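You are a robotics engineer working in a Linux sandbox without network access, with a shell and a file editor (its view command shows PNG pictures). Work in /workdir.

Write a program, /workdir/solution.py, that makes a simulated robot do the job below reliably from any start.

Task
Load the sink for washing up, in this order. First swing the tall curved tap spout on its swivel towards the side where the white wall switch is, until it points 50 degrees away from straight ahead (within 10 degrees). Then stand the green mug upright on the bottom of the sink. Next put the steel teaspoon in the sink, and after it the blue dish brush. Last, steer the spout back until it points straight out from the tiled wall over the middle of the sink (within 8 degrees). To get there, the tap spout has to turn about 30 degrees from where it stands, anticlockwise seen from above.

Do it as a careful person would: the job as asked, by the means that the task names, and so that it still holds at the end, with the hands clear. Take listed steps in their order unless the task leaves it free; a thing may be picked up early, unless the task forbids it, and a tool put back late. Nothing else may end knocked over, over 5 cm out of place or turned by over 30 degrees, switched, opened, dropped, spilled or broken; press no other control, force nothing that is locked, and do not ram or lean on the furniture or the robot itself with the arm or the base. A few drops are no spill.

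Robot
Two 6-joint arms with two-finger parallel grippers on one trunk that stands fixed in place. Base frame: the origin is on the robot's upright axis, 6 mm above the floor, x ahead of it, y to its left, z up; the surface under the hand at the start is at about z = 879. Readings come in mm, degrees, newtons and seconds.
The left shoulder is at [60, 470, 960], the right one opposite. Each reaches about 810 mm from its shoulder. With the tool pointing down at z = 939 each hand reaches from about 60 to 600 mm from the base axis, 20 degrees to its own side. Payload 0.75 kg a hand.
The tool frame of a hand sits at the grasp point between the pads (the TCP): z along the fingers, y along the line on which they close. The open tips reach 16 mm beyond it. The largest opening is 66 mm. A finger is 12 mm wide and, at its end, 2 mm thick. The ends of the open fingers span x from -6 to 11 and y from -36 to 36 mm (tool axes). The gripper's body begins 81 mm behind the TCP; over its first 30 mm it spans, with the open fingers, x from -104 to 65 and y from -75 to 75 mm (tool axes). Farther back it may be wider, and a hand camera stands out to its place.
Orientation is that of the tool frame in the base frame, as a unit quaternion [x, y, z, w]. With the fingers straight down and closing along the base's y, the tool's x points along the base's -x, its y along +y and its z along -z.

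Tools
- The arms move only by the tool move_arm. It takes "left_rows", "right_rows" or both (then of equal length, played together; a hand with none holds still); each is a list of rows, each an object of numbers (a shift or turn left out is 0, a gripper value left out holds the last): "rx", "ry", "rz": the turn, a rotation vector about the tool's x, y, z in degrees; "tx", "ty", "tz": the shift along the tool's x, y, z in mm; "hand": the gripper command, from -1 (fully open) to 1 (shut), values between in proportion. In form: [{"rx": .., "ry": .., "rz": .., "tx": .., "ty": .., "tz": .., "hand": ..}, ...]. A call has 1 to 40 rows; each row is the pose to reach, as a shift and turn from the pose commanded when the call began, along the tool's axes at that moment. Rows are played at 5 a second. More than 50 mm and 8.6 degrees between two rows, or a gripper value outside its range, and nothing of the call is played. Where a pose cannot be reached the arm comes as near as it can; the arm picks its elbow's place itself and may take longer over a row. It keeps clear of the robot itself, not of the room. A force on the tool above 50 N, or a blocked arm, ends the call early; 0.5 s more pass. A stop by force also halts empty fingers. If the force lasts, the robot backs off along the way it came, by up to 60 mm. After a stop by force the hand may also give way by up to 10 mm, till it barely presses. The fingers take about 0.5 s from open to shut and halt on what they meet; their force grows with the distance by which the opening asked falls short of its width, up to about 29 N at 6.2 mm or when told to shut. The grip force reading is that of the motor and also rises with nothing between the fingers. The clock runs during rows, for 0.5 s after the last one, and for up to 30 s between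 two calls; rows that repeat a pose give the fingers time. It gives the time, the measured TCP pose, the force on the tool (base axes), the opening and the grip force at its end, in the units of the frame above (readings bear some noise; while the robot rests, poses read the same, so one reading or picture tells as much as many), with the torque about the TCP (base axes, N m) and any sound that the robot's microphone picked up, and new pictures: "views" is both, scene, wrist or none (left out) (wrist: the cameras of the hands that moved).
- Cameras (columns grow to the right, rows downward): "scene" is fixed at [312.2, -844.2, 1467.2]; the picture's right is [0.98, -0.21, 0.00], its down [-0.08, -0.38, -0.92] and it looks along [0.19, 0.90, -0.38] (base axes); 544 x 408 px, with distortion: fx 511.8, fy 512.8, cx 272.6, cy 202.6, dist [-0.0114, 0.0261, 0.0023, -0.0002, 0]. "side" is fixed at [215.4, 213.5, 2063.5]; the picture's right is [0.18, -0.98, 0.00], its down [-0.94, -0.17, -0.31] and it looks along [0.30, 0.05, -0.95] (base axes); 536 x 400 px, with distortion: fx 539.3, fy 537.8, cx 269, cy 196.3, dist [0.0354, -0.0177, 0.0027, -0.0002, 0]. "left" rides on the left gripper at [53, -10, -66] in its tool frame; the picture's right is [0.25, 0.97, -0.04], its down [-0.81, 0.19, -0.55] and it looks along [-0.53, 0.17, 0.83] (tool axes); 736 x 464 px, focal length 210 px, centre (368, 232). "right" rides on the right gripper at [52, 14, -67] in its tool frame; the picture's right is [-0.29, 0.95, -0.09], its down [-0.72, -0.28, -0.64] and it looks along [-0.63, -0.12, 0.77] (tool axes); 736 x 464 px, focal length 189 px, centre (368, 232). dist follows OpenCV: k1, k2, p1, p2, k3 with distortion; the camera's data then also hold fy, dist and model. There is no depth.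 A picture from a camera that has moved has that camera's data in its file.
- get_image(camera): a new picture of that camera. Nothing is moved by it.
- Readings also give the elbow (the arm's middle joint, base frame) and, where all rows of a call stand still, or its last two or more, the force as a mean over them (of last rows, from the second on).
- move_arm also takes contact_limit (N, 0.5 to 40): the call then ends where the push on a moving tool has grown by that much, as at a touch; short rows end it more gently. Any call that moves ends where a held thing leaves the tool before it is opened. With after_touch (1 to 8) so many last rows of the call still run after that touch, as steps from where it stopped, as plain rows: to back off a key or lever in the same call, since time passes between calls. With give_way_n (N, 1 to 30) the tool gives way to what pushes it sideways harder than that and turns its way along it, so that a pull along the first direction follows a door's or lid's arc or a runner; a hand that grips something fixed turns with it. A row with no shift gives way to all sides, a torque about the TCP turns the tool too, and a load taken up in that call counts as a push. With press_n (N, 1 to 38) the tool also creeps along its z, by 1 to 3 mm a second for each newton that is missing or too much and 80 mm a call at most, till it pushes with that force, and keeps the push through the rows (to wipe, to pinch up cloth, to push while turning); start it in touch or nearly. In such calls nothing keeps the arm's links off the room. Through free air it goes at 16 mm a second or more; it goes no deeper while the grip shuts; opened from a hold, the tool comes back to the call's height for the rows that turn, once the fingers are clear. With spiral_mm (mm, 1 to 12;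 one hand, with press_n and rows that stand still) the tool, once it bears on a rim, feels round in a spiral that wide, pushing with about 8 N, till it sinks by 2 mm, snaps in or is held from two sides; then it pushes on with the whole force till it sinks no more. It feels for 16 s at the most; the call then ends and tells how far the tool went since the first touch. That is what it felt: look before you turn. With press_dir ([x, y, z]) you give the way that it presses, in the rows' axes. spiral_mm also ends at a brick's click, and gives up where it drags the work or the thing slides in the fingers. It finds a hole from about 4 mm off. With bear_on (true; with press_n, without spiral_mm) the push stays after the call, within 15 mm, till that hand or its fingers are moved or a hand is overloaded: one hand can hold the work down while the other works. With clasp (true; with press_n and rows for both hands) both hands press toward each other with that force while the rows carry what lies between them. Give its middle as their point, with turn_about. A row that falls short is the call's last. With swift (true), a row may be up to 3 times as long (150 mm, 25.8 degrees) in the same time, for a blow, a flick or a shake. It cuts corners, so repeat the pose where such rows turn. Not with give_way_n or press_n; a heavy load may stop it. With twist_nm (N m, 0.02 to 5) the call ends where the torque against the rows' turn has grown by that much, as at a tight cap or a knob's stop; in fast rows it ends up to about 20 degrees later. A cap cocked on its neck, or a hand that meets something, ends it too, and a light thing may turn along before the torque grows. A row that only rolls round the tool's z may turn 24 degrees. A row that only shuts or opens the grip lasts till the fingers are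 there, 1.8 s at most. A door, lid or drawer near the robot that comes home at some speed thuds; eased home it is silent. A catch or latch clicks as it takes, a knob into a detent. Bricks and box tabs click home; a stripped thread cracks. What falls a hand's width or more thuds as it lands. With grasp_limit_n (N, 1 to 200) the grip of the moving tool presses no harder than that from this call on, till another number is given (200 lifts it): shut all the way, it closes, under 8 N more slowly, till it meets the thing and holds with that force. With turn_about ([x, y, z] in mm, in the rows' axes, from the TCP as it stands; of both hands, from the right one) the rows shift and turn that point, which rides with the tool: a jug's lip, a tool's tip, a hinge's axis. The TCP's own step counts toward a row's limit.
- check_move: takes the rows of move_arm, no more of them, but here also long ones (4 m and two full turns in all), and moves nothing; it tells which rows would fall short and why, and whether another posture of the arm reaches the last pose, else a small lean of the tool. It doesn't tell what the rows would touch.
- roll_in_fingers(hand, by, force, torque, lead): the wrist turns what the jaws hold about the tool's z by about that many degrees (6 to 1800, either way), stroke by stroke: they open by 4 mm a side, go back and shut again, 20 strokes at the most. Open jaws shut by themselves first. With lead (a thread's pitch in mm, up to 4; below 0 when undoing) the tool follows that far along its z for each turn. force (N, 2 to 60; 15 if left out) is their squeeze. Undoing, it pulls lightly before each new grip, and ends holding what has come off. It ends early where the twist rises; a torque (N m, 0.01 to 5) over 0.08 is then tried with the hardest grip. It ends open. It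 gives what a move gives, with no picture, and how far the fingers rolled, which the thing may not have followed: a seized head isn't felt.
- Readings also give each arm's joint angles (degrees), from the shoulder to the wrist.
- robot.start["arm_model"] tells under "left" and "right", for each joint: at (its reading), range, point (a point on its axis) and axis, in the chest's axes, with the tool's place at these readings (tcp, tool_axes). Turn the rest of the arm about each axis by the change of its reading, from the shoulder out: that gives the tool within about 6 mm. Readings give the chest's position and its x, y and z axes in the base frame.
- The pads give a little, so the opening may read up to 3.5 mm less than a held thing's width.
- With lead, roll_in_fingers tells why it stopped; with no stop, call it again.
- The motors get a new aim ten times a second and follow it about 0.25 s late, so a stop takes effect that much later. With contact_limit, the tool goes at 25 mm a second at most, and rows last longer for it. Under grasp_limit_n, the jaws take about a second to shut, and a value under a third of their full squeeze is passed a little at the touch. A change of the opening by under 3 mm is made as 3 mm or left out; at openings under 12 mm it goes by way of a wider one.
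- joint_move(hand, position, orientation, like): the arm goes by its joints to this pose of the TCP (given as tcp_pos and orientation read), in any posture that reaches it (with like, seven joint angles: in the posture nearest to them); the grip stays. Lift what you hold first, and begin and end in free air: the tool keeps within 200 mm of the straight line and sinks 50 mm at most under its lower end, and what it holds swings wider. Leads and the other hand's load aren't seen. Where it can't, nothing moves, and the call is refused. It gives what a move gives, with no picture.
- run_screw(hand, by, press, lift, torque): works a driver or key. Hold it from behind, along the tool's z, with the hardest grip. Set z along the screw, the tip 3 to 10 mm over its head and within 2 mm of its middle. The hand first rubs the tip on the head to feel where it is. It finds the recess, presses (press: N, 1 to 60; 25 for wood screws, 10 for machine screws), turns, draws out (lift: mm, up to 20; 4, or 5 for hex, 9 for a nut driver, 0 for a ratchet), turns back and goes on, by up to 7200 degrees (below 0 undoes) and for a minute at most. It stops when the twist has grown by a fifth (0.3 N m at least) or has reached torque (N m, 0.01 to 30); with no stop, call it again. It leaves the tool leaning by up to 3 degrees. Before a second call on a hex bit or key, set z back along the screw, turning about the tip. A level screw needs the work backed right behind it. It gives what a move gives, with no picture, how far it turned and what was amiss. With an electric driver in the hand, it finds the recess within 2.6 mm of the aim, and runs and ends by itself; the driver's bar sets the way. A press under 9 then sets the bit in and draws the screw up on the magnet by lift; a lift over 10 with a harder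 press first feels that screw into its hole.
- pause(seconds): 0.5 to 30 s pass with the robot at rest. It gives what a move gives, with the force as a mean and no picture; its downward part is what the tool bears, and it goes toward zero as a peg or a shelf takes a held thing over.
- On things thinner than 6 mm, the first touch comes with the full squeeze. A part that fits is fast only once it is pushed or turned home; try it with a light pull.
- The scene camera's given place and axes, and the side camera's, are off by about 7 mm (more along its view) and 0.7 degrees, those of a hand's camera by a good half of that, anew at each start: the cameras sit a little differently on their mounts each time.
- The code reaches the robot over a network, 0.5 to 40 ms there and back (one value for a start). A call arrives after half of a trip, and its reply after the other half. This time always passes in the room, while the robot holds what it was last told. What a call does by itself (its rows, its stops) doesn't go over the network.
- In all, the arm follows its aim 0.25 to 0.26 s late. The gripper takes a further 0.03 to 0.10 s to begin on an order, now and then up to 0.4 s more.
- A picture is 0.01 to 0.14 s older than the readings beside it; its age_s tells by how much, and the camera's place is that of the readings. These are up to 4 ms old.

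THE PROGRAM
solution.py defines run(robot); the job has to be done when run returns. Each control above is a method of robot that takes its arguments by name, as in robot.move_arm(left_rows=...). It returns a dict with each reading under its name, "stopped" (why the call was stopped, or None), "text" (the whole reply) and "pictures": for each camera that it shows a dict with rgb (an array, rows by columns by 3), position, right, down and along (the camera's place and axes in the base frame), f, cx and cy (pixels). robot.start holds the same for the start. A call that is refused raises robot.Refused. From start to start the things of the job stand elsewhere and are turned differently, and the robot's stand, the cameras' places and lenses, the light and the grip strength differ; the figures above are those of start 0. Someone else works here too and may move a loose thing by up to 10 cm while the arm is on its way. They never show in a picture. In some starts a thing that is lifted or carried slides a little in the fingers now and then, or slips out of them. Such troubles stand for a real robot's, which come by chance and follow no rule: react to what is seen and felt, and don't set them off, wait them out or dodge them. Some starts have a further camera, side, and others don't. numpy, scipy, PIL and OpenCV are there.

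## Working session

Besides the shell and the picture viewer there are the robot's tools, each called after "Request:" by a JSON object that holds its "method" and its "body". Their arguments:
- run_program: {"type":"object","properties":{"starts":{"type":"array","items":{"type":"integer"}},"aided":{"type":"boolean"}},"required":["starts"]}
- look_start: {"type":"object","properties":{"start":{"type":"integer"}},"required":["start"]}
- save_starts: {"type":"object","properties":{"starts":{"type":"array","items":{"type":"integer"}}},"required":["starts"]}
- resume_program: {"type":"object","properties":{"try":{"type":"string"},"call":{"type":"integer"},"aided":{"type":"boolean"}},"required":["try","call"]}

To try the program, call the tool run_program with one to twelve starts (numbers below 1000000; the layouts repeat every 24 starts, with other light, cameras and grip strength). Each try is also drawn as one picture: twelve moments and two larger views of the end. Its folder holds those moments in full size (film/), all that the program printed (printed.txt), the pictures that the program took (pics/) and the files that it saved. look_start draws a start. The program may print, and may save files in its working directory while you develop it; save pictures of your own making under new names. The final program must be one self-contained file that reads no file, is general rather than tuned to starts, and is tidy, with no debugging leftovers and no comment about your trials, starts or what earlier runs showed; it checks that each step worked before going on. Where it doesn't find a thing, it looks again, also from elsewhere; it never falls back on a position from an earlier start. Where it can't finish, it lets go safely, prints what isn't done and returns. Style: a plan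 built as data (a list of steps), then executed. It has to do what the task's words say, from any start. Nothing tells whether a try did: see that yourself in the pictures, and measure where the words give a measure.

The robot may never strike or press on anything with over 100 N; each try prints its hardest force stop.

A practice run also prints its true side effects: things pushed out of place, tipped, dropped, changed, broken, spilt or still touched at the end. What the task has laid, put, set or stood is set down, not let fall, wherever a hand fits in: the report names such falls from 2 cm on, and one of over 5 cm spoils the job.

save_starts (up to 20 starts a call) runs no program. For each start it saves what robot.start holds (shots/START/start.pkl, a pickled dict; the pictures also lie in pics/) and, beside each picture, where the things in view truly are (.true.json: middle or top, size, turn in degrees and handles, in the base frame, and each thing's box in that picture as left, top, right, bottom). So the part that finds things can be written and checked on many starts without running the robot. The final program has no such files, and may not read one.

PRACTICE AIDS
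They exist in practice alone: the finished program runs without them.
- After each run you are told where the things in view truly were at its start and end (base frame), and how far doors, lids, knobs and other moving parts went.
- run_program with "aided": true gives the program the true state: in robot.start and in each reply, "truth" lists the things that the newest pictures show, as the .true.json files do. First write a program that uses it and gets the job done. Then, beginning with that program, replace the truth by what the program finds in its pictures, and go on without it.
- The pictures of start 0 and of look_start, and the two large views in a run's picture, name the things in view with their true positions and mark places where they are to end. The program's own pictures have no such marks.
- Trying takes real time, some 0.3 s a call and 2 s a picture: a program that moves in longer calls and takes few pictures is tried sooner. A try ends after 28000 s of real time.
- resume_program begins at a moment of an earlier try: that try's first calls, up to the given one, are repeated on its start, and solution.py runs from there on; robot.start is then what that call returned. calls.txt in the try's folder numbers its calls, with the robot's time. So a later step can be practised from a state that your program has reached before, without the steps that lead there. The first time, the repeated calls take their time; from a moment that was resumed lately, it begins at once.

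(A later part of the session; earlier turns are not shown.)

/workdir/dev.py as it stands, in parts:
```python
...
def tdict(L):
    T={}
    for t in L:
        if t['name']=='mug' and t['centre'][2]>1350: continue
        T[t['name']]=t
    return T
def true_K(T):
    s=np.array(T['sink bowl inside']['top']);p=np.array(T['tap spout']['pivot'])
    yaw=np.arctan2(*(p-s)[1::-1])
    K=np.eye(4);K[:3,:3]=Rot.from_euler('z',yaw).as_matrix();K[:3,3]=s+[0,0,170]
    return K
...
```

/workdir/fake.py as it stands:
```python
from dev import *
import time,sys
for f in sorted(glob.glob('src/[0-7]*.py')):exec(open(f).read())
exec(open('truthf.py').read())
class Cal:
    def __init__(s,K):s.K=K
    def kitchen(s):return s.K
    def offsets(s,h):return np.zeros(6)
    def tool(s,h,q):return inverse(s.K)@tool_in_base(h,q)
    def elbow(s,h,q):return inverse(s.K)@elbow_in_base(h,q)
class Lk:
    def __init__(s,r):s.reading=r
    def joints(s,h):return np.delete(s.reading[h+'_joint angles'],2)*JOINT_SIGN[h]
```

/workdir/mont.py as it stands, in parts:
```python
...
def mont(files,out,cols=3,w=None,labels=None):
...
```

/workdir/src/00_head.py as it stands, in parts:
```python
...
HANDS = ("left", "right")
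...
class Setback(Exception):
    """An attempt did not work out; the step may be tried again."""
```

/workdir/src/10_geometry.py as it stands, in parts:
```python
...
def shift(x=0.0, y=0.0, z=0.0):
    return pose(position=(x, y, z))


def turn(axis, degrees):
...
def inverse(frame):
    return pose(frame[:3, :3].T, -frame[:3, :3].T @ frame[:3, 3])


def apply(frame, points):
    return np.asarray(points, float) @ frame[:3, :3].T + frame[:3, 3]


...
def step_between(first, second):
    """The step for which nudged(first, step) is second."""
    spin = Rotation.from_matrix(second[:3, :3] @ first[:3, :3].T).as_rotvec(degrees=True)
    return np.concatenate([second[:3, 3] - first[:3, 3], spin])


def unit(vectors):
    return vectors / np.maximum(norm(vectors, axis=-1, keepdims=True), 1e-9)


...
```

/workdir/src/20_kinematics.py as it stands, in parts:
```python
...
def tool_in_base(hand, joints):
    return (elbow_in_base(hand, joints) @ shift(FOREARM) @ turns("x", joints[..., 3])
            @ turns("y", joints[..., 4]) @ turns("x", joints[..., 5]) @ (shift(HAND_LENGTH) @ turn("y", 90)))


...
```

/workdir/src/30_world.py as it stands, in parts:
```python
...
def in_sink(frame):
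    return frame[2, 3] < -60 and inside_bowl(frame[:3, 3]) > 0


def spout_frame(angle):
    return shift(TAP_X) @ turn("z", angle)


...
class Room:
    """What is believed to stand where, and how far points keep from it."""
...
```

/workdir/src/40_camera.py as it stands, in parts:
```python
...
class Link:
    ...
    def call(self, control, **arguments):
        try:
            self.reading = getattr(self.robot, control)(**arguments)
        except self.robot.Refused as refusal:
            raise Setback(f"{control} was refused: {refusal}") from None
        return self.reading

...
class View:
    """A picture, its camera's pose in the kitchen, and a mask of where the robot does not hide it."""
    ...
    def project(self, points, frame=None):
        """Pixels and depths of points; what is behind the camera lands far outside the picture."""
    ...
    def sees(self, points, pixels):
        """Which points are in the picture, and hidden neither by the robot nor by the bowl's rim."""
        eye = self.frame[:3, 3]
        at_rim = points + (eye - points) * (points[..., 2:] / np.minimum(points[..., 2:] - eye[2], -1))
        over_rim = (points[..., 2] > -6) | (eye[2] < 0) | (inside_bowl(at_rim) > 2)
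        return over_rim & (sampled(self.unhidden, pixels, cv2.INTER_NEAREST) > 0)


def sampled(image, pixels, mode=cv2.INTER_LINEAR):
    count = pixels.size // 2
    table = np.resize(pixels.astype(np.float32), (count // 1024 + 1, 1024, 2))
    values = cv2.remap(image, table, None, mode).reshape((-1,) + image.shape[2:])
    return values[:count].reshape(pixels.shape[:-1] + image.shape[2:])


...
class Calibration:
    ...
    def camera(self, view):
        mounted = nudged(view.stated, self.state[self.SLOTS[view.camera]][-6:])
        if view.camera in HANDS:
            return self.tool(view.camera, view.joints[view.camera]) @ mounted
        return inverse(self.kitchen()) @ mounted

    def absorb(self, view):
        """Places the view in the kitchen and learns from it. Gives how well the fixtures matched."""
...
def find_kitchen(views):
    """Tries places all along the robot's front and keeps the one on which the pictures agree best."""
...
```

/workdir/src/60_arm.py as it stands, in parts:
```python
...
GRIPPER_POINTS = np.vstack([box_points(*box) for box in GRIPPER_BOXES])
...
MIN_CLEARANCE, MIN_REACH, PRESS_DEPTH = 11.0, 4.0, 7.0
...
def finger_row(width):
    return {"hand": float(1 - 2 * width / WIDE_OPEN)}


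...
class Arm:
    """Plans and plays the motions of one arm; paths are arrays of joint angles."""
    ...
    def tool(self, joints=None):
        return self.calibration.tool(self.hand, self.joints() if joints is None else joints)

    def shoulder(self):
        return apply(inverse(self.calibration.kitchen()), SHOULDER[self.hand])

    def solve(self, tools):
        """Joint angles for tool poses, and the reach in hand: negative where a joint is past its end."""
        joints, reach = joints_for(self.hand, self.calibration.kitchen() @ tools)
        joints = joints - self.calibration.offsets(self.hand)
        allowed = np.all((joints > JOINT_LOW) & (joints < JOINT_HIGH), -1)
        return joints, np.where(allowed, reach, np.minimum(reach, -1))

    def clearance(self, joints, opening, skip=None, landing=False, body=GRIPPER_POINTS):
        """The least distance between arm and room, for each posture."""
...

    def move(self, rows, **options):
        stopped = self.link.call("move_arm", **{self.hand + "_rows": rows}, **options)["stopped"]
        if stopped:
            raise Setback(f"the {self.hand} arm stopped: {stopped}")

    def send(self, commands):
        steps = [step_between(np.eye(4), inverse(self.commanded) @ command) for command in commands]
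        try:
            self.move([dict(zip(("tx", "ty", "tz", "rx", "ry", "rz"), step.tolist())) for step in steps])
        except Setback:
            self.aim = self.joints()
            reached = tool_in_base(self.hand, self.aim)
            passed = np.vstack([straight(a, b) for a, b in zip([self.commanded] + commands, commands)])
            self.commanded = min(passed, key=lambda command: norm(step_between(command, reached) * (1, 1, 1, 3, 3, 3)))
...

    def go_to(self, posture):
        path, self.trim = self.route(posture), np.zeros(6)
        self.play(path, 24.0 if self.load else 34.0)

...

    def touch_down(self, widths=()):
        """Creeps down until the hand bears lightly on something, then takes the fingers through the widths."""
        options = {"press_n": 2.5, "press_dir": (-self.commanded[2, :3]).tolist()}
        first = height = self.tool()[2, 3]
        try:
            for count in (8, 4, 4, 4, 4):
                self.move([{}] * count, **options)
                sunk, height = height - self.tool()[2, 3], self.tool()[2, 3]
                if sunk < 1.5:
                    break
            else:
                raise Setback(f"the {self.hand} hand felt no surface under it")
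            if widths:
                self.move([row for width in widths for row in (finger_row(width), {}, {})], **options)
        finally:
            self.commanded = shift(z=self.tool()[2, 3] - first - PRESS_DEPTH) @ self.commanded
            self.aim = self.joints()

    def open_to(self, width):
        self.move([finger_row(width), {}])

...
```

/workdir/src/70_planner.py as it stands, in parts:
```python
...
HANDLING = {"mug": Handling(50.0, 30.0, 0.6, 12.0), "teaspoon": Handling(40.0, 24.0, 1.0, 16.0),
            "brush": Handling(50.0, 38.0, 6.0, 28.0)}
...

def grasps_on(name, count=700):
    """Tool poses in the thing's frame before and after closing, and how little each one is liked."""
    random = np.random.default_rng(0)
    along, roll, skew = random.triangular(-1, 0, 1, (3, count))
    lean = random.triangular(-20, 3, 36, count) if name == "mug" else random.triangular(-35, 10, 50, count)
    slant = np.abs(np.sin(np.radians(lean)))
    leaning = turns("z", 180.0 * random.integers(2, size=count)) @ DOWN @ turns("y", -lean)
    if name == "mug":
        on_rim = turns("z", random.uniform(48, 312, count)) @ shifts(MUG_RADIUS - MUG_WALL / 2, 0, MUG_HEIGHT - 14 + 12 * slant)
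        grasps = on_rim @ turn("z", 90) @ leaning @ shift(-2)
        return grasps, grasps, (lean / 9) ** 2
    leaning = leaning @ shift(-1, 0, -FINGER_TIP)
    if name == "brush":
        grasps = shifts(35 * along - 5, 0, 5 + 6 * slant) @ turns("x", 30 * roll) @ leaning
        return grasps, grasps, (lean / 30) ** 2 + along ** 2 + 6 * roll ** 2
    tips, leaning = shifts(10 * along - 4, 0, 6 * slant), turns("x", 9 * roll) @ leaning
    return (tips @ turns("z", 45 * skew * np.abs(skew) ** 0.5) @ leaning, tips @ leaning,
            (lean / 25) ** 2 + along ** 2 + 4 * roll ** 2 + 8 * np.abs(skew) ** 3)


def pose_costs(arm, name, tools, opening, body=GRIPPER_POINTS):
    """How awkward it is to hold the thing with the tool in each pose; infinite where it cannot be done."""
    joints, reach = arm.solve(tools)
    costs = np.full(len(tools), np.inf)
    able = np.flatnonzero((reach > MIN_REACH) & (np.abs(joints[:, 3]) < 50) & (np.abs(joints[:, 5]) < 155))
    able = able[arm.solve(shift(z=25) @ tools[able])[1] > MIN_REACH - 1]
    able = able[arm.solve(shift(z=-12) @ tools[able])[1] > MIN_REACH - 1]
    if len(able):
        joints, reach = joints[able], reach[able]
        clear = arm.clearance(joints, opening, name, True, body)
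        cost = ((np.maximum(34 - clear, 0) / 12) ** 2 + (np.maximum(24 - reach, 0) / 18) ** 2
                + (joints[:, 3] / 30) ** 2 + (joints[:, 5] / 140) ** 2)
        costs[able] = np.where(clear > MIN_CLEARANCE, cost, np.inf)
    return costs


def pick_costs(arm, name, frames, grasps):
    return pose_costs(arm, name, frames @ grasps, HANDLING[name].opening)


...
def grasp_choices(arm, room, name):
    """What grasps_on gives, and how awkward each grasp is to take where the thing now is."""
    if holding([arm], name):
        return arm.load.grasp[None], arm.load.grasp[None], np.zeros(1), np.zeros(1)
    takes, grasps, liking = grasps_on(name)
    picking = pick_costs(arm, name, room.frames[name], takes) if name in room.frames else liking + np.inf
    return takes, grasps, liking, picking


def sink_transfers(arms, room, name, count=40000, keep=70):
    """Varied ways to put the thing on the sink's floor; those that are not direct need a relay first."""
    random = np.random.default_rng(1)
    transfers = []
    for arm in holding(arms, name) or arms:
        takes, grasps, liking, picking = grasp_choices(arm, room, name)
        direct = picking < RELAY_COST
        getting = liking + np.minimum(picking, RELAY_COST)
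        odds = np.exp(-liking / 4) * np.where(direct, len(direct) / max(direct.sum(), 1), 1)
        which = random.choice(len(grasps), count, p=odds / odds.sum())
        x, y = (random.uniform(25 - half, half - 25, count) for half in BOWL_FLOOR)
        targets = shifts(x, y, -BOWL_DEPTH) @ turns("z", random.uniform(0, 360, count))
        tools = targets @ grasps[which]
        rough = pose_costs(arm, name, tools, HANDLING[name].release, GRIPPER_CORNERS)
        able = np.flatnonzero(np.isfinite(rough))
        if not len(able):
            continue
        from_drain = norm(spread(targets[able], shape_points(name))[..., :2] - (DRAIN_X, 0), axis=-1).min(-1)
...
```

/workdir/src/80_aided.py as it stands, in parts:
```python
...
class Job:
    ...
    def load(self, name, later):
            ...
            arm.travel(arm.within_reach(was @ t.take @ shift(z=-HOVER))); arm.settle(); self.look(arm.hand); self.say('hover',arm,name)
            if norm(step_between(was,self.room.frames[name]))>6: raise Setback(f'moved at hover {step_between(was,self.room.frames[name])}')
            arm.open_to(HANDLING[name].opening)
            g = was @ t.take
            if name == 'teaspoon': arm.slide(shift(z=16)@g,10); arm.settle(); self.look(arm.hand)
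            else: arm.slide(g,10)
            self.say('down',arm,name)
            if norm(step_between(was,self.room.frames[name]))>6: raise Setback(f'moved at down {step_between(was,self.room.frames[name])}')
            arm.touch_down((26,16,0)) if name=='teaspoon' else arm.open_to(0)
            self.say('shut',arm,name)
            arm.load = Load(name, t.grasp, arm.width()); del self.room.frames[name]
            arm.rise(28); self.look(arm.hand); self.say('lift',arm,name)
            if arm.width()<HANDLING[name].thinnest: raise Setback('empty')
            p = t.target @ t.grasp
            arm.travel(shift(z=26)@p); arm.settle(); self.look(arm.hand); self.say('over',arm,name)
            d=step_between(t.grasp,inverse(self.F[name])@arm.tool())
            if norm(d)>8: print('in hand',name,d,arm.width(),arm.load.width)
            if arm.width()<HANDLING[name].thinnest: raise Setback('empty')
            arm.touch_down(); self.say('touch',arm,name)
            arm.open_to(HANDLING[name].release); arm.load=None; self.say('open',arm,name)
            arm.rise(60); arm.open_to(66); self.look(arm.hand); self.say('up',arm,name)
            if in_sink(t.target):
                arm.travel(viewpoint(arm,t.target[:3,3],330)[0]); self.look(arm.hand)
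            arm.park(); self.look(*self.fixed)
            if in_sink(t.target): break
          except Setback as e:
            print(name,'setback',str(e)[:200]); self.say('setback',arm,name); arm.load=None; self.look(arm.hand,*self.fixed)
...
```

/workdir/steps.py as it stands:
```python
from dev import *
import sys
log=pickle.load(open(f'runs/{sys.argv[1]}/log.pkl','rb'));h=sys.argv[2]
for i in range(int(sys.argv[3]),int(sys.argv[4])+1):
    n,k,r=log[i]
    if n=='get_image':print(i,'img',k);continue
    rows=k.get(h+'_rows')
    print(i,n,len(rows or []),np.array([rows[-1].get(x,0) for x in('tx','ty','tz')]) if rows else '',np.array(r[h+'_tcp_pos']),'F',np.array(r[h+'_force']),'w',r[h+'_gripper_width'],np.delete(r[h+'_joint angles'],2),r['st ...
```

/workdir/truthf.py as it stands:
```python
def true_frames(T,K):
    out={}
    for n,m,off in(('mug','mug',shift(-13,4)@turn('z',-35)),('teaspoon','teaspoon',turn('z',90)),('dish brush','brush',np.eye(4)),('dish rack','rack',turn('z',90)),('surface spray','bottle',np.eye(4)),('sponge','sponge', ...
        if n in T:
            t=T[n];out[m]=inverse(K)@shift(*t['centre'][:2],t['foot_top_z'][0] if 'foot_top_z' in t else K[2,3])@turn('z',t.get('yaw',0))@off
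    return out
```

```bash
cd /workdir && python steps.py 010_start29 right 127 135; python steps.py 010_start44 right 85 91; cat > solution.py <<'E'
def run(robot):
    robot.move_arm(right_rows=[{'tz':-10*i,'hand':-1} for i in range(1,6)])
E
```

```text
127 move_arm 7 [-7.9 -4.4 53.2] [ 305.1 -160.1  912.1] F [-0.1  2.4  7.2] w 39.7 [ 54.1  13.2 102.   -5.2  65.8 138.2] 
128 img {'camera': 'right'}
129 move_arm 8 [0 0 0] [ 305.8 -160.   904.2] F [1.9 3.8 6.4] w 39.7 [ 54.   13.9 102.6  -5.3  64.5 138.3] 
130 move_arm 4 [0 0 0] [ 306.  -159.8  900.6] F [2.  2.5 7.1] w 39.7 [ 54.   14.2 102.9  -5.3  63.9 138.4] 
131 move_arm 4 [0 0 0] [ 305.6 -160.3  897.9] F [2.  2.2 7.2] w 39.7 [ 54.   14.3 103.3  -5.4  63.3 138.5] 
132 move_arm 4 [0 0 0] [ 305.8 -160.1  894.8] F [1.4 2.7 6. ] w 39.7 [ 54.   14.7 103.4  -5.4  62.9 138.5] 
133 move_arm 4 [0 0 0] [ 305.6 -160.3  891.3] F [1.8 2.8 6.5] w 39.7 [ 54.   15.  103.8  -5.4  62.3 138.6] 
134 img {'camera': 'right'}
135 img {'camera': 'scene'}
85 move_arm 8 [ 0.1  5.7 54. ] [298.8 -56.2 920.1] F [2.9 3.4 5.9] w 40.0 [ 59.7  21.8  87.3   0.8  63.  -22.4] 
86 img {'camera': 'right'}
87 move_arm 8 [0 0 0] [298.7 -56.4 913.8] F [1.3 3.2 7.6] w 40.0 [ 59.7  22.2  88.    0.8  61.9 -22.4] 
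88 move_arm 4 [0 0 0] [298.4 -56.5 910.3] F [1.9 2.8 6.3] w 40.0 [ 59.7  22.4  88.4   0.8  61.4 -22.4] 
89 move_arm 4 [0 0 0] [298.2 -56.7 907.6] F [2.4 3.5 6.8] w 40.0 [ 59.7  22.6  88.7   0.8  60.9 -22.4] 
90 move_arm 4 [0 0 0] [298.4 -56.4 903.2] F [1.8 2.5 6.8] w 40.0 [ 59.8  22.9  89.1   0.8  60.2 -22.4] 
91 move_arm 4 [0 0 0] [298.5 -56.5 902.5] F [ 1.5  2.9 10.5] w 40.0 [ 59.8  22.9  89.2   0.8  60.  -22.5] 
```

Request:
{"method": "resume_program", "body": {"try": "010_start44", "call": 96}}

```text
start 44: the program ran to its end; ended at 163 s after 1 calls; force stops 0; side effects: island teaspoon was dropped, not set down; teaspoon was let fall 17 cm into its place; picture: runs/011_start44/film.png
truly, at the start (base frame, mm): tap spout middle [720.0, -154.0, 1156.0], turned to 20.0 degrees (shut 0.0, open 60.0); mug middle [375.0, 223.0, 930.0], turned 147.0 degrees; sink bowl inside top [561.0, -115.0, 714.0], turned -95.0 degrees; teaspoon middle [586.0, 380.0, 887.0], turned 127.0 degrees; dish brush middle [335.0, -470.0, 904.0], turned -115.0 degrees; sponge middle [496.0, 426.0, 900.0]
truly, at the end (base frame, mm): tap spout middle [740.0, -189.0, 1156.0], turned to 49.4 degrees (shut 0.0, open 60.0); mug middle [536.0, 44.0, 760.0], turned 48.0 degrees; sink bowl inside top [561.0, -115.0, 714.0], turned -95.0 degrees; teaspoon middle [477.0, -42.0, 717.0], turned -146.0 degrees; dish brush middle [335.0, -470.0, 904.0], turned -115.0 degrees; sponge middle [496.0, 426.0, 900.0]; tap lever middle [790.0, -193.0, 956.0], turned to 0.0 degrees (shut 0.0, open 40.0); plug middle [817.0, 62.0, 900.0], turned -91.0 degrees
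truly, parts that move: tap spout turns from 0 (shut) to 60 (open) degrees: 20 at the start, 20 to 49.4 on the way, 49.4 at the end; surface spray trigger turns from 0 (shut) to 20 (open) degrees: -0 at the start, -0 to -0 on the way, -0 at the end; tap lever turns from 0 (shut) to 40 (open) degrees: 0 at the start, 0 to 0 on the way, 0 at the end; left sink counter sink cupboard door turns from 0 (shut) to 94 (open) degrees: 0 at the start, 0 to 0 on the way, 0 at the end; second sink counter drawer slides from 0 (shut) to 475 (open) mm: 0 at the start, 0 to 0 on the way, 0 at the end
```

```bash
cd /workdir && python - <<'E'
s=open('src/60_arm.py').read()
a=s.index('    def move(');b=s.index('    def go_to')
s=s[:a]+'''    def move(self, rows, **options):
        stopped = self.link.call("move_arm", **{self.hand + "_rows": rows}, **options)["stopped"]
        if stopped:
            self.aim, self.trim = self.joints(), np.zeros(6)
            self.commanded = tool_in_base(self.hand, self.aim)
            raise Setback(f"the {self.hand} arm {stopped}")

    def send(self, commands):
        steps = [step_between(np.eye(4), inverse(self.commanded) @ command) for command in commands]
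        self.move([dict(zip(("tx", "ty", "tz", "rx", "ry", "rz"), step.tolist())) for step in steps])
        self.commanded = commands[-1]

'''+s[b:]
a=s.index('    def touch_down');b=s.index('    def open_to')
s=s[:a]+'''    def press(self, rows):
        """Plays rows under a light downward push. Gives how far the hand sank."""
        height = self.tool()[2, 3]
        self.move(rows, press_n=4.5, press_dir=(-self.commanded[2, :3]).tolist())
        sunk = height - self.tool()[2, 3]
        self.aim, self.commanded = self.joints(), shift(z=-sunk) @ self.commanded
        return sunk

    def touch_down(self, limit):
        """Creeps down until the hand, or what it holds, bears on something."""
        lowest = self.tool()[2, 3] - limit
        self.press([{}] * 6)
        while self.press([{}] * 5) > 1.5:
            if self.tool()[2, 3] < lowest:
                raise Setback(f"the {self.hand} hand felt no surface under it")
        self.commanded = shift(z=-PRESS_DEPTH) @ self.commanded

'''+s[b:]
open('src/60_arm.py','w').write(s)

s=open('src/70_planner.py').read()
s=s.replace("def grasps_on(name, count=700):","def grasps_on(name, count=12000):")
a=s.index('def pose_costs');b=s.index('def pick_costs')
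s=s[:a]+'''def workable(arm, tools):
    """The indices of the poses that the arm can take, and also rise and sink a little from."""
    joints, reach = arm.solve(tools)
    able = np.flatnonzero((reach > MIN_REACH) & (np.abs(joints[:, 3]) < 60) & (np.abs(joints[:, 5]) < 158))
    for rise in (25, -10):
        able = able[arm.solve(shift(z=rise) @ tools[able])[1] > MIN_REACH - 1]
    return able


def pose_costs(arm, name, tools, opening, body=GRIPPER_POINTS):
    """How awkward it is to hold the thing with the tool in each pose; infinite where it cannot be done."""
    costs, able = np.full(len(tools), np.inf), workable(arm, tools)
    if len(able):
        joints, reach = arm.solve(tools[able])
        clear = arm.clearance(joints, opening, name, True, body)
        cost = ((np.maximum(34 - clear, 0) / 12) ** 2 + (np.maximum(24 - reach, 0) / 18) ** 2
                + (joints[:, 3] / 30) ** 2 + (joints[:, 5] / 140) ** 2)
        costs[able] = np.where(clear > MIN_CLEARANCE, cost, np.inf)
    return costs


'''+s[b:]
a=s.index('    takes, grasps, liking = grasps_on(name)\n');b=s.index('def sink_transfers')
s=s[:a]+'''    takes, grasps, liking = grasps_on(name)
    picking = np.full(len(takes), np.inf)
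    if name in room.frames:
        tools = room.frames[name] @ takes
        for batch in np.array_split(workable(arm, tools), 12):
            if np.isfinite(picking).sum() < 300:
                picking[batch] = pose_costs(arm, name, tools[batch], HANDLING[name].opening)
    kept = np.isfinite(picking) | (np.arange(len(takes)) < 1000)
    return takes[kept], grasps[kept], liking[kept], picking[kept]


'''+s[b:]
s=s.replace("        odds = np.exp(-liking / 4) * np.where(direct, len(direct) / max(direct.sum(), 1), 1)\n","        odds = np.exp(-getting / 3)\n        odds /= np.where(direct, odds[direct].sum(), odds[~direct].sum())\n")
open('src/70_planner.py','w').write(s)
s=open('src/80_aided.py').read()
s=s.replace("arm.touch_down((26,16,0)) if name=='teaspoon' else arm.open_to(0)","(arm.touch_down(45),arm.press([r for w in (26,16,0) for r in (finger_row(w),{},{})])) if name=='teaspoon' else arm.open_to(0)").replace("arm.touch_down()","arm.touch_down(60)")
open('src/80_aided.py','w').write(s)
E
cat > t.py <<'E'
from fake import *
st,T=load(14);K=true_K(T);room=Room()
a=Arm('left',Lk(st),Cal(K),room);sh=a.shoulder()
for n in('teaspoon','brush','mug'):
  for d in (600,630,650,670,690,720,750):
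    o=f'{n} {d} '
    for yaw in range(0,91,15):
        room.frames[n]=shift(sh[0]+d,sh[1]+60*0,0)@shift(y=0)@turn('z',yaw)
        room.frames[n]=shift(*sh[:2])@turn('z',30)@shift(d)@turn('z',yaw)
        t,g,l,p=grasp_choices(a,room,n);o+=f'{(l+p).min():5.1f}'
    print(o)
  del room.frames[n]
E
python t.py
```

```text
teaspoon 600   0.2  0.2  0.4  0.5  0.8  1.6  2.7
teaspoon 630   0.5  0.5  0.8  1.4  2.2  3.7  6.1
teaspoon 650   0.8  0.9  1.2  1.9  3.3  5.4  8.7
teaspoon 670   1.2  1.3  1.9  2.9  4.7  7.8 13.6
teaspoon 690   1.7  2.0  2.7  4.2  6.7 11.0 18.6
teaspoon 720   3.4  3.9  5.0  8.1 11.8 18.1  inf
teaspoon 750   7.3  inf  inf  inf  inf  inf  inf
brush 600   0.1  0.1  0.2  0.3  0.6  0.8  1.0
brush 630   0.3  0.3  0.5  0.8  1.3  1.9  2.2
brush 650   0.5  0.6  0.9  1.3  2.1  3.0  3.5
brush 670   0.8  0.9  1.3  2.0  3.2  4.4  5.0
brush 690   1.1  1.3  1.8  2.9  4.5  6.3  inf
brush 720   1.8  2.0  3.1  5.1  7.9  inf  inf
brush 750   3.0  3.7  6.1  inf  inf  inf  inf
mug 600   1.2  1.3  1.3  1.2  1.2  1.2  1.2
mug 630   4.8  4.8  4.7  4.8  4.8  4.8  4.8
mug 650   8.1  8.0  8.1  8.1  8.1  8.1  8.2
mug 670  12.2 12.1 12.2 12.3 12.2 12.7 12.1
mug 690   inf  inf  inf  inf  inf  inf  inf
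mug 720   inf  inf  inf  inf  inf  inf  inf
mug 750   inf  inf  inf  inf  inf  inf  inf
```

```bash
cd /workdir && cat > mkdata.py <<'E'
from fake import *
os.makedirs('data',exist_ok=True)
class L2(Lk): pass
for run in sys.argv[1:]:
    if os.path.exists(f'data/{run}.pkl'):continue
    log=pickle.load(open(f'runs/{run}/log.pkl','rb'));lk=Lk(log[0][2]);T={}
    for n,k,r in log[::-1]:T.update(tdict(r.get('truth') or []))
    K=true_K(T);out=[];tags={}
    if os.path.exists(f'runs/{run}/dbg.txt'):
        for l in open(f'runs/{run}/dbg.txt'):
            w=l.split();tags.setdefault(int(w[0]),w[2])
    for i,(n,k,r) in enumerate(log):
        T.update(tdict(r.get('truth') or []))
        if n!='get_image':lk.reading={a:b for a,b in r.items() if a not in('pictures','truth')}
        views=[View(c,p,lk) for c,p in r.get('pictures',{}).items()]
        if i==0:cal=find_kitchen(views)
        for v in views:
            if i==0:v.frame=cal.camera(v);sc=0
            else:sc=cal.absorb(v)
            F=true_frames(T,K);F['spout']=spout_frame(T['tap spout']['now'])
            out.append(dict(run=run,i=i,cam=v.camera,pic=r['pictures'][v.camera],reading=lk.reading,frame=v.frame,model=cal.camera(v),score=sc,quality=v.quality,F=F,T=dict(T),K=K,state=cal.state.copy(),tag=tags.get(i,''),seen=list(tdict(r.get('truth') or []))))
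    pickle.dump(out,open(f'data/{run}.pkl','wb'))
    print(run,step_between(K,cal.kitchen()),' '.join(f"{o['cam'][0]}{o['score']:.0f}/{norm(step_between(o['frame'],o['model'])[:3]):.0f}" for o in out if o['i'] and o['cam'] in HANDS))
E
R=($(ls runs | grep -E '^(005|006|010)')); (python mkdata.py ${R[@]:0:8} > o1.txt & python mkdata.py ${R[@]:8} > o2.txt; wait); cat o1.txt o2.txt
```

```text
005_start2 [-2.9  0.  -0.5  0.   0.  -0.1] l66/1 l97/0 r55/0 r218/0 r96/1 r133/1 l58/1 l40/0 l65/1 l14/1 l11/0 l0/0 l43/1 l13/0 l0/0 l0/0 l0/0 l0/0 l0/0 l16/0 r70/1 r28/1 r22/1 r0/0 r0/0 r0/0 r13/1
006_start1 [-3.4 -4.8  1.8  0.   0.  -0.3] l98/0 l88/0 r81/0 r183/0 r118/0 l93/1 l57/2 l42/1 l80/1 r144/1 r80/1 r22/1 r52/1 r75/1 l0/0 l0/0 l26/1 l26/1 l51/2 l0/0 l0/0 l23/0 l63/0 r53/1 r31/1 r0/0 r0/0 r13/0 r56/1 r27/0 r0/0 r0/0 r82/1 r36/1 r22/0 r0/0 r0/0 r79/0 r122/1 r178/0
006_start12 [-0.8  1.  -1.   0.   0.   0. ] l111/1 l81/0 r62/1 r121/1 r117/1 r28/0 r25/0 r29/0 r20/1 r115/1 l51/0 l8/1 l20/1 l18/1 r43/1 r37/2 r0/0 r0/0 r29/1 r46/1 r41/1 r0/0 r0/0 r27/1 r43/0 r42/1 r0/0 r0/0 r27/1 r46/0 r40/1 r0/0 r0/0 r25/1 r64/1 r34/1 r0/0 r0/0 r98/1 r105/1 r134/1 r148/1 r185/0
006_start14 [ 0.8 -3.1 -2.6  0.   0.  -0.2] l116/1 l52/0 r127/1 l187/1 l172/1 l75/1 l59/0 l11/1 l21/0 l93/2 l43/1 l18/0 l0/0 l0/0 l13/1 l45/1 l17/0 l0/0 l0/0 l13/1 l40/0 l16/0 l0/0 l0/0 l14/1 l45/0 l16/0 l0/0 l0/0 l14/1 l46/0 l17/0 l66/1 l68/1 l118/1 l24/1 l17/1 l0/0 l0/0 l122/2 l172/1 l133/1
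006_start21 [4.7 4.  4.1 0.  0.  0. ] l129/0 l92/0 r107/1 r206/1 r140/1 l116/0 l67/0 l36/1 l34/1 l137/1 l96/0 l48/1 l0/0 l14/0 l131/0 r55/1 r15/0 r0/0 r0/0 r95/1 r128/1 r219/1
006_start3 [-1.2 -1.2  1.3  0.   0.  -0.1] l127/0 l47/1 r161/1 l70/0 l103/0 l43/0 l43/0 l0/0 l40/0 l98/2 l0/0 l17/1 l0/0 l0/0 l130/1 r51/1 r24/1 r54/1 r85/1 l61/2 l37/1 l8/1 l14/1 l92/0 l103/0 l86/0
006_start5 [ 0.2 -5.4  0.6  0.   0.  -0.6] l127/0 l107/0 r85/1 r181/1 r138/1 l128/1 l55/1 l0/0 l35/0 l107/2 l95/1 l48/1 l68/2 l73/2 l95/1 l96/1 l43/2 l74/1 l74/1 l103/1 l95/1 l38/2 l69/1 l72/1 l106/1 l87/1 l49/2 l90/1 l91/1 l108/1 l93/0 l47/2 l90/1 l90/1 l107/1 r25/0 r0/0 r0/0 r0/0 r79/0 r127/1 r203/1
010_start28 [-0.4  5.6  0.   0.   0.   0.5] l133/1 l111/0 r56/1 r154/1 r108/1 l90/1 l42/0 l61/0 l59/1 r33/2 r24/1 r0/0 r27/0 r145/1 l91/1 l45/0 l53/1 l30/1 l82/1 r68/2 r38/1 r39/1 r0/0 r0/0 r115/1 r26/0 r12/0 r0/0 r18/1 r146/1 r101/1 r159/0
010_start29 [-3.4 -4.7  1.2  0.   0.  -0.3] l127/1 l105/1 r78/1 r180/1 r149/1 l71/1 l61/1 l21/0 l68/2 r108/1 r55/0 r0/0 r41/1 r85/0 l96/1 l45/1 l43/1 l31/2 l86/2 r57/1 r27/0 r28/1 r57/1 r53/1 r30/0 r26/1 r52/0 r51/0 r30/0 r27/0 r52/0 r52/0 r30/0 r23/1 r51/0 r70/2 r25/1 r9/0 r0/0 r83/2 r139/1 r207/1
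010_start33 [0.7 6.  0.1 0.  0.  0.2] l67/1 l78/0 r124/1 r116/1 r179/1 l80/1 l55/1 l54/1 l98/1 r140/2 r98/1 r13/1 r44/1 r126/1 l42/1 l20/0 l20/1 l11/1 l23/1 r39/2 r32/2 r53/2 r0/0 r11/0 r99/2 r70/1 r46/0 r0/0 r13/1 r149/1 r144/1 r128/1
010_start35 [ 2.1 -1.7 -1.2  0.   0.  -0.1] l137/1 l100/1 r52/1 r133/1 r137/1 l92/1 l17/0 l16/0 l40/0 l100/1 l76/1 l39/1 l35/0 l42/1 l68/1 r85/1 r43/1 r39/1 r0/0 r0/0 r69/2 r42/1 r26/0 r9/0 r14/1 r122/2 r86/1 r139/0
010_start38 [-0.6 -1.  -0.3  0.   0.  -0.1] l83/1 l42/0 r125/1 l192/0 l153/0 l78/1 l35/1 l0/0 l39/1 l96/1
010_start40 [ 0.2 -2.8  0.2  0.   0.   0. ] l127/0 l56/0 r167/0 l101/1 l154/1 l70/0 l64/0 l11/1 l35/1 l127/1 l66/1 l35/0 l51/1 l0/0 l0/0 l128/2 r93/0 r28/1 r82/1 r141/1 l61/1 l50/1 l11/1 l10/1 l103/1 l161/0 l108/1
010_start44 [ 1.6 -0.6 -1.3  0.   0.  -0.2] l107/0 l102/0 r73/0 r185/0 r122/0 l57/0 l66/0 l0/0 l55/0 l79/1 l49/0 l26/0 l31/0 l48/1 l74/1 r73/1 r40/1 r51/0 r60/1 r77/1 r10/1 r0/0 r0/0 r0/0 r24/1 r73/0 r67/1 r26/0 r0/0 r0/0 r89/1 r117/0 r193/0
010_start46 [ 3.4 -2.2  2.1  0.   0.  -0.3] l137/1 l92/1 r69/0 r211/1 r142/0 r53/1 r41/1 r14/1 r50/1 r96/1 l79/1 l56/0 l58/1 l81/1 l130/1 r50/0 r30/1 r48/0 r10/0 r11/0 r95/1 r38/1 r46/1 r12/1 r10/1 r84/1 r131/1 r192/1
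```

```bash
cd /workdir && cat >> fake.py <<'E'
def data(pat='*'):
    for f in sorted(glob.glob(f'data/{pat}.pkl')):
        for o in pickle.load(open(f,'rb')): yield o
def mkview(o):
    v=View(o['cam'],o['pic'],Lk(o['reading']));v.frame=o['frame'];v.quality=o['quality'];return v
def held(o,n):
    return [h for h in HANDS if o['reading'][h+'_grasp_force']>8 and o['reading'][h+'_gripper_width']>0.5 and norm(np.subtract(o['reading'][h+'_tcp_pos'],o['T'][{'brush':'dish brush'}.get(n,n)]['centre']))<90]
def crop(o,v,F,hx,hy,z,res):
    x,y=np.meshgrid(np.arange(-hx,hx,res),np.arange(hy,-hy,-res));P=apply(F,np.stack([x,y,x*0+z],-1));px=v.project(P)[0]
    return sampled(np.ascontiguousarray(o['pic']['rgb'][...,::-1]),px),v.sees(P,px)
E
cat > t.py <<'E'
from fake import *
A=[];B=[];G=0
for o in data():
    if o['cam'] not in HANDS or 'teaspoon' not in o['F'] or held(o,'teaspoon'):continue
    v=mkview(o);F=o['F']['teaspoon'];im,m=crop(o,v,F,90,30,3,0.8);d=norm(F[:3,3]-v.frame[:3,3])
    if m[30:45,30:-30].mean()>0.6 and d<520:
        im=cv2.convertScaleAbs(im,alpha=min(4,110/im[m].mean()))
        (B if in_sink(F) else A).append((im,f"{o['run'][9:]}:{o['i']} {d:.0f}"))
        if d<200 and not in_sink(F):
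            im,m=crop(o,v,F,90,30,3,0.2);g=np.log(im.astype(np.float32)+12);g=cv2.GaussianBlur(g,(0,0),1.5)
            G=G+np.minimum(np.sqrt((cv2.Sobel(g,-1,1,0)**2+cv2.Sobel(g,-1,0,1)**2).sum(2)),1.5)*m
rs=np.random.RandomState(0);print(len(A),len(B))
S=[A[i] for i in rs.choice(len(A),42,replace=False)]+[B[i] for i in rs.choice(len(B),30,replace=False)]
mont([a for a,b in S],'v/m.jpg',6,labels=[b for a,b in S])
G=np.uint8(G/G.max()*255);G[::50]|=40;G[:,::50]|=40;cv2.imwrite('v/a.png',G)
E
python t.py
```

```text
127 37
```

View /workdir/v/m.jpg

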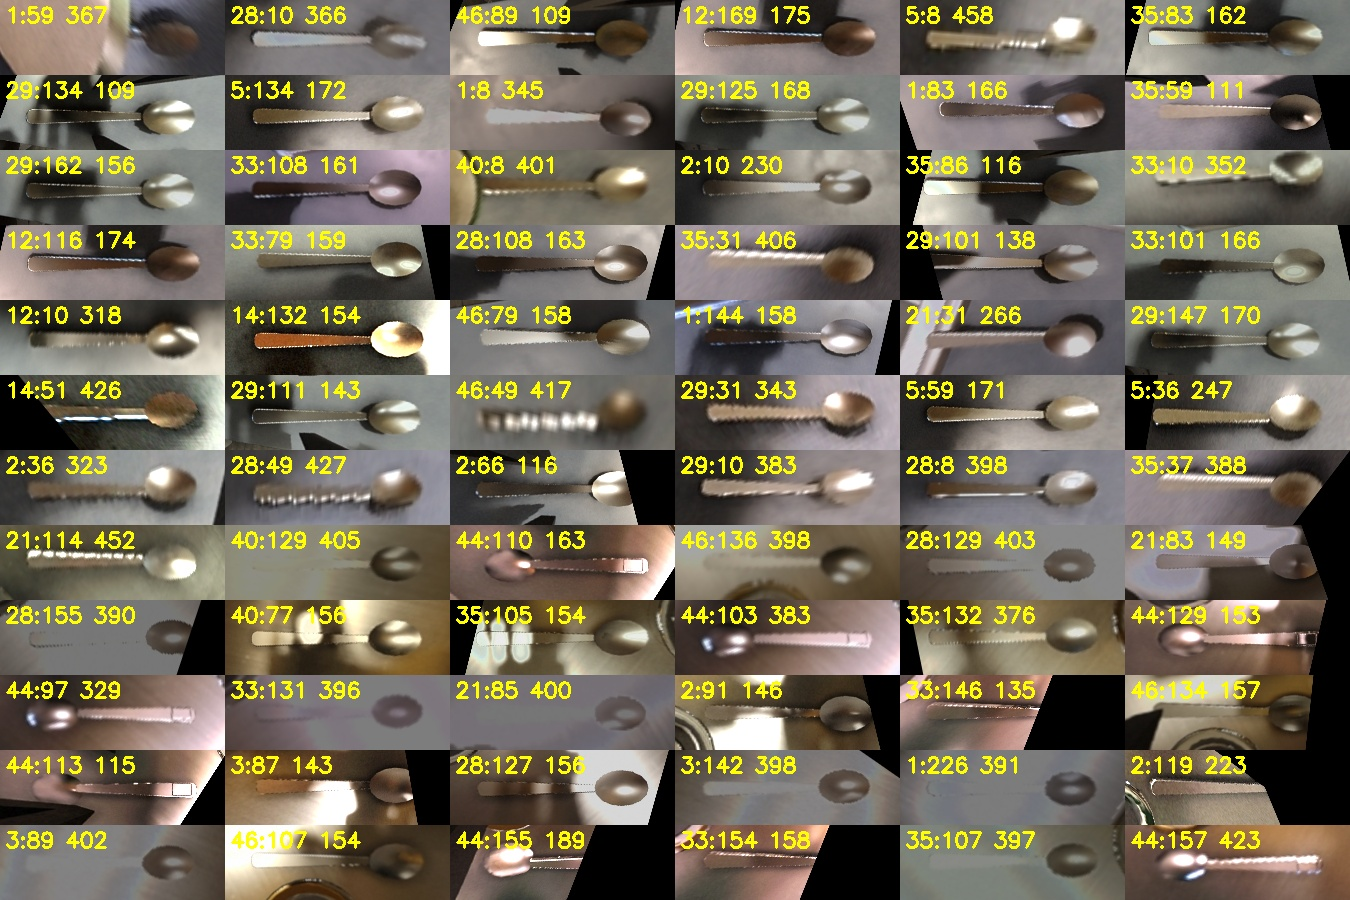

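View /workdir/v/a.png

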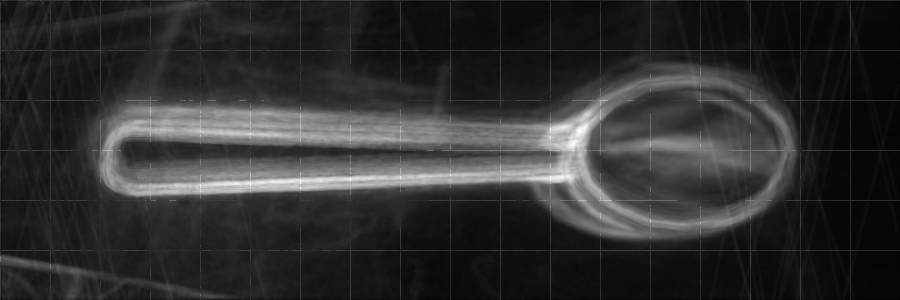

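```bash
cd /workdir && cat >> fake.py <<'E'
def lookat(o,v,F,c,half,n=240,up=None):
    eye=v.frame[:3,3];C=apply(F,c);z=unit(C-eye);x=unit(np.cross(z,[0,0,1.]));y=np.cross(z,x)
    if up is not None:y=unit(np.cross(z,F[:3,0]));x=np.cross(y,z)
    a,b=np.meshgrid(np.linspace(-half[0],half[0],n),np.linspace(-half[1],half[1],int(n*half[1]/half[0])))
    P=C+a[...,None]*x+b[...,None]*y;px=v.project(P)[0]
    def to(Q):
        d=Q-eye;Q=eye+d*(norm(C-eye)/(d@z))[...,None]-C
        return np.stack([(Q@x+half[0])/half[0]*n/2,(Q@y+half[1])/half[0]*n/2],-1)
    return sampled(np.ascontiguousarray(o['pic']['rgb'][...,::-1]),px).copy(),sampled(v.unhidden,px,0)>0,to
E
cat > t.py <<'E'
from fake import *
A=[];B=[];M=[];MS=[]
for o in data():
    if o['cam'] not in HANDS:continue
    v=mkview(o)
    for n in('brush','mug'):
        if n not in o['F'] or held(o,n):continue
        F=o['F'][n];d=norm(F[:3,3]-v.frame[:3,3]);c=apply(F,[[0,0,20 if n=='brush' else 80]])
        if d>520 or not v.sees(c,v.project(c)[0]).all():continue
        im,m,to=lookat(o,v,F,(0,0,20),(150,50),330,1) if n=='brush' else lookat(o,v,F,(0,0,50),(95,95),165)
        if m.mean()>0.7:
            im=cv2.convertScaleAbs(im,alpha=min(4,100/im[m].mean()))
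            ((B if in_sink(F) else A) if n=='brush' else (MS if in_sink(F) else M)).append((im,f"{o['run'][9:]}:{o['i']} {d:.0f}"))
rs=np.random.RandomState(0);print(len(A),len(B),len(M),len(MS))
S=[A[i] for i in rs.choice(len(A),20,replace=False)]+[B[i] for i in rs.choice(len(B),8,replace=False)]
mont([a for a,b in S],'v/m.jpg',4,labels=[b for a,b in S])
S=[M[i] for i in rs.choice(len(M),24,replace=False)]+[MS[i] for i in rs.choice(len(MS),16,replace=False)]
mont([a for a,b in S],'v/m2.jpg',8,labels=[b for a,b in S])
E
python t.py
```

```text
38 22 35 80
```

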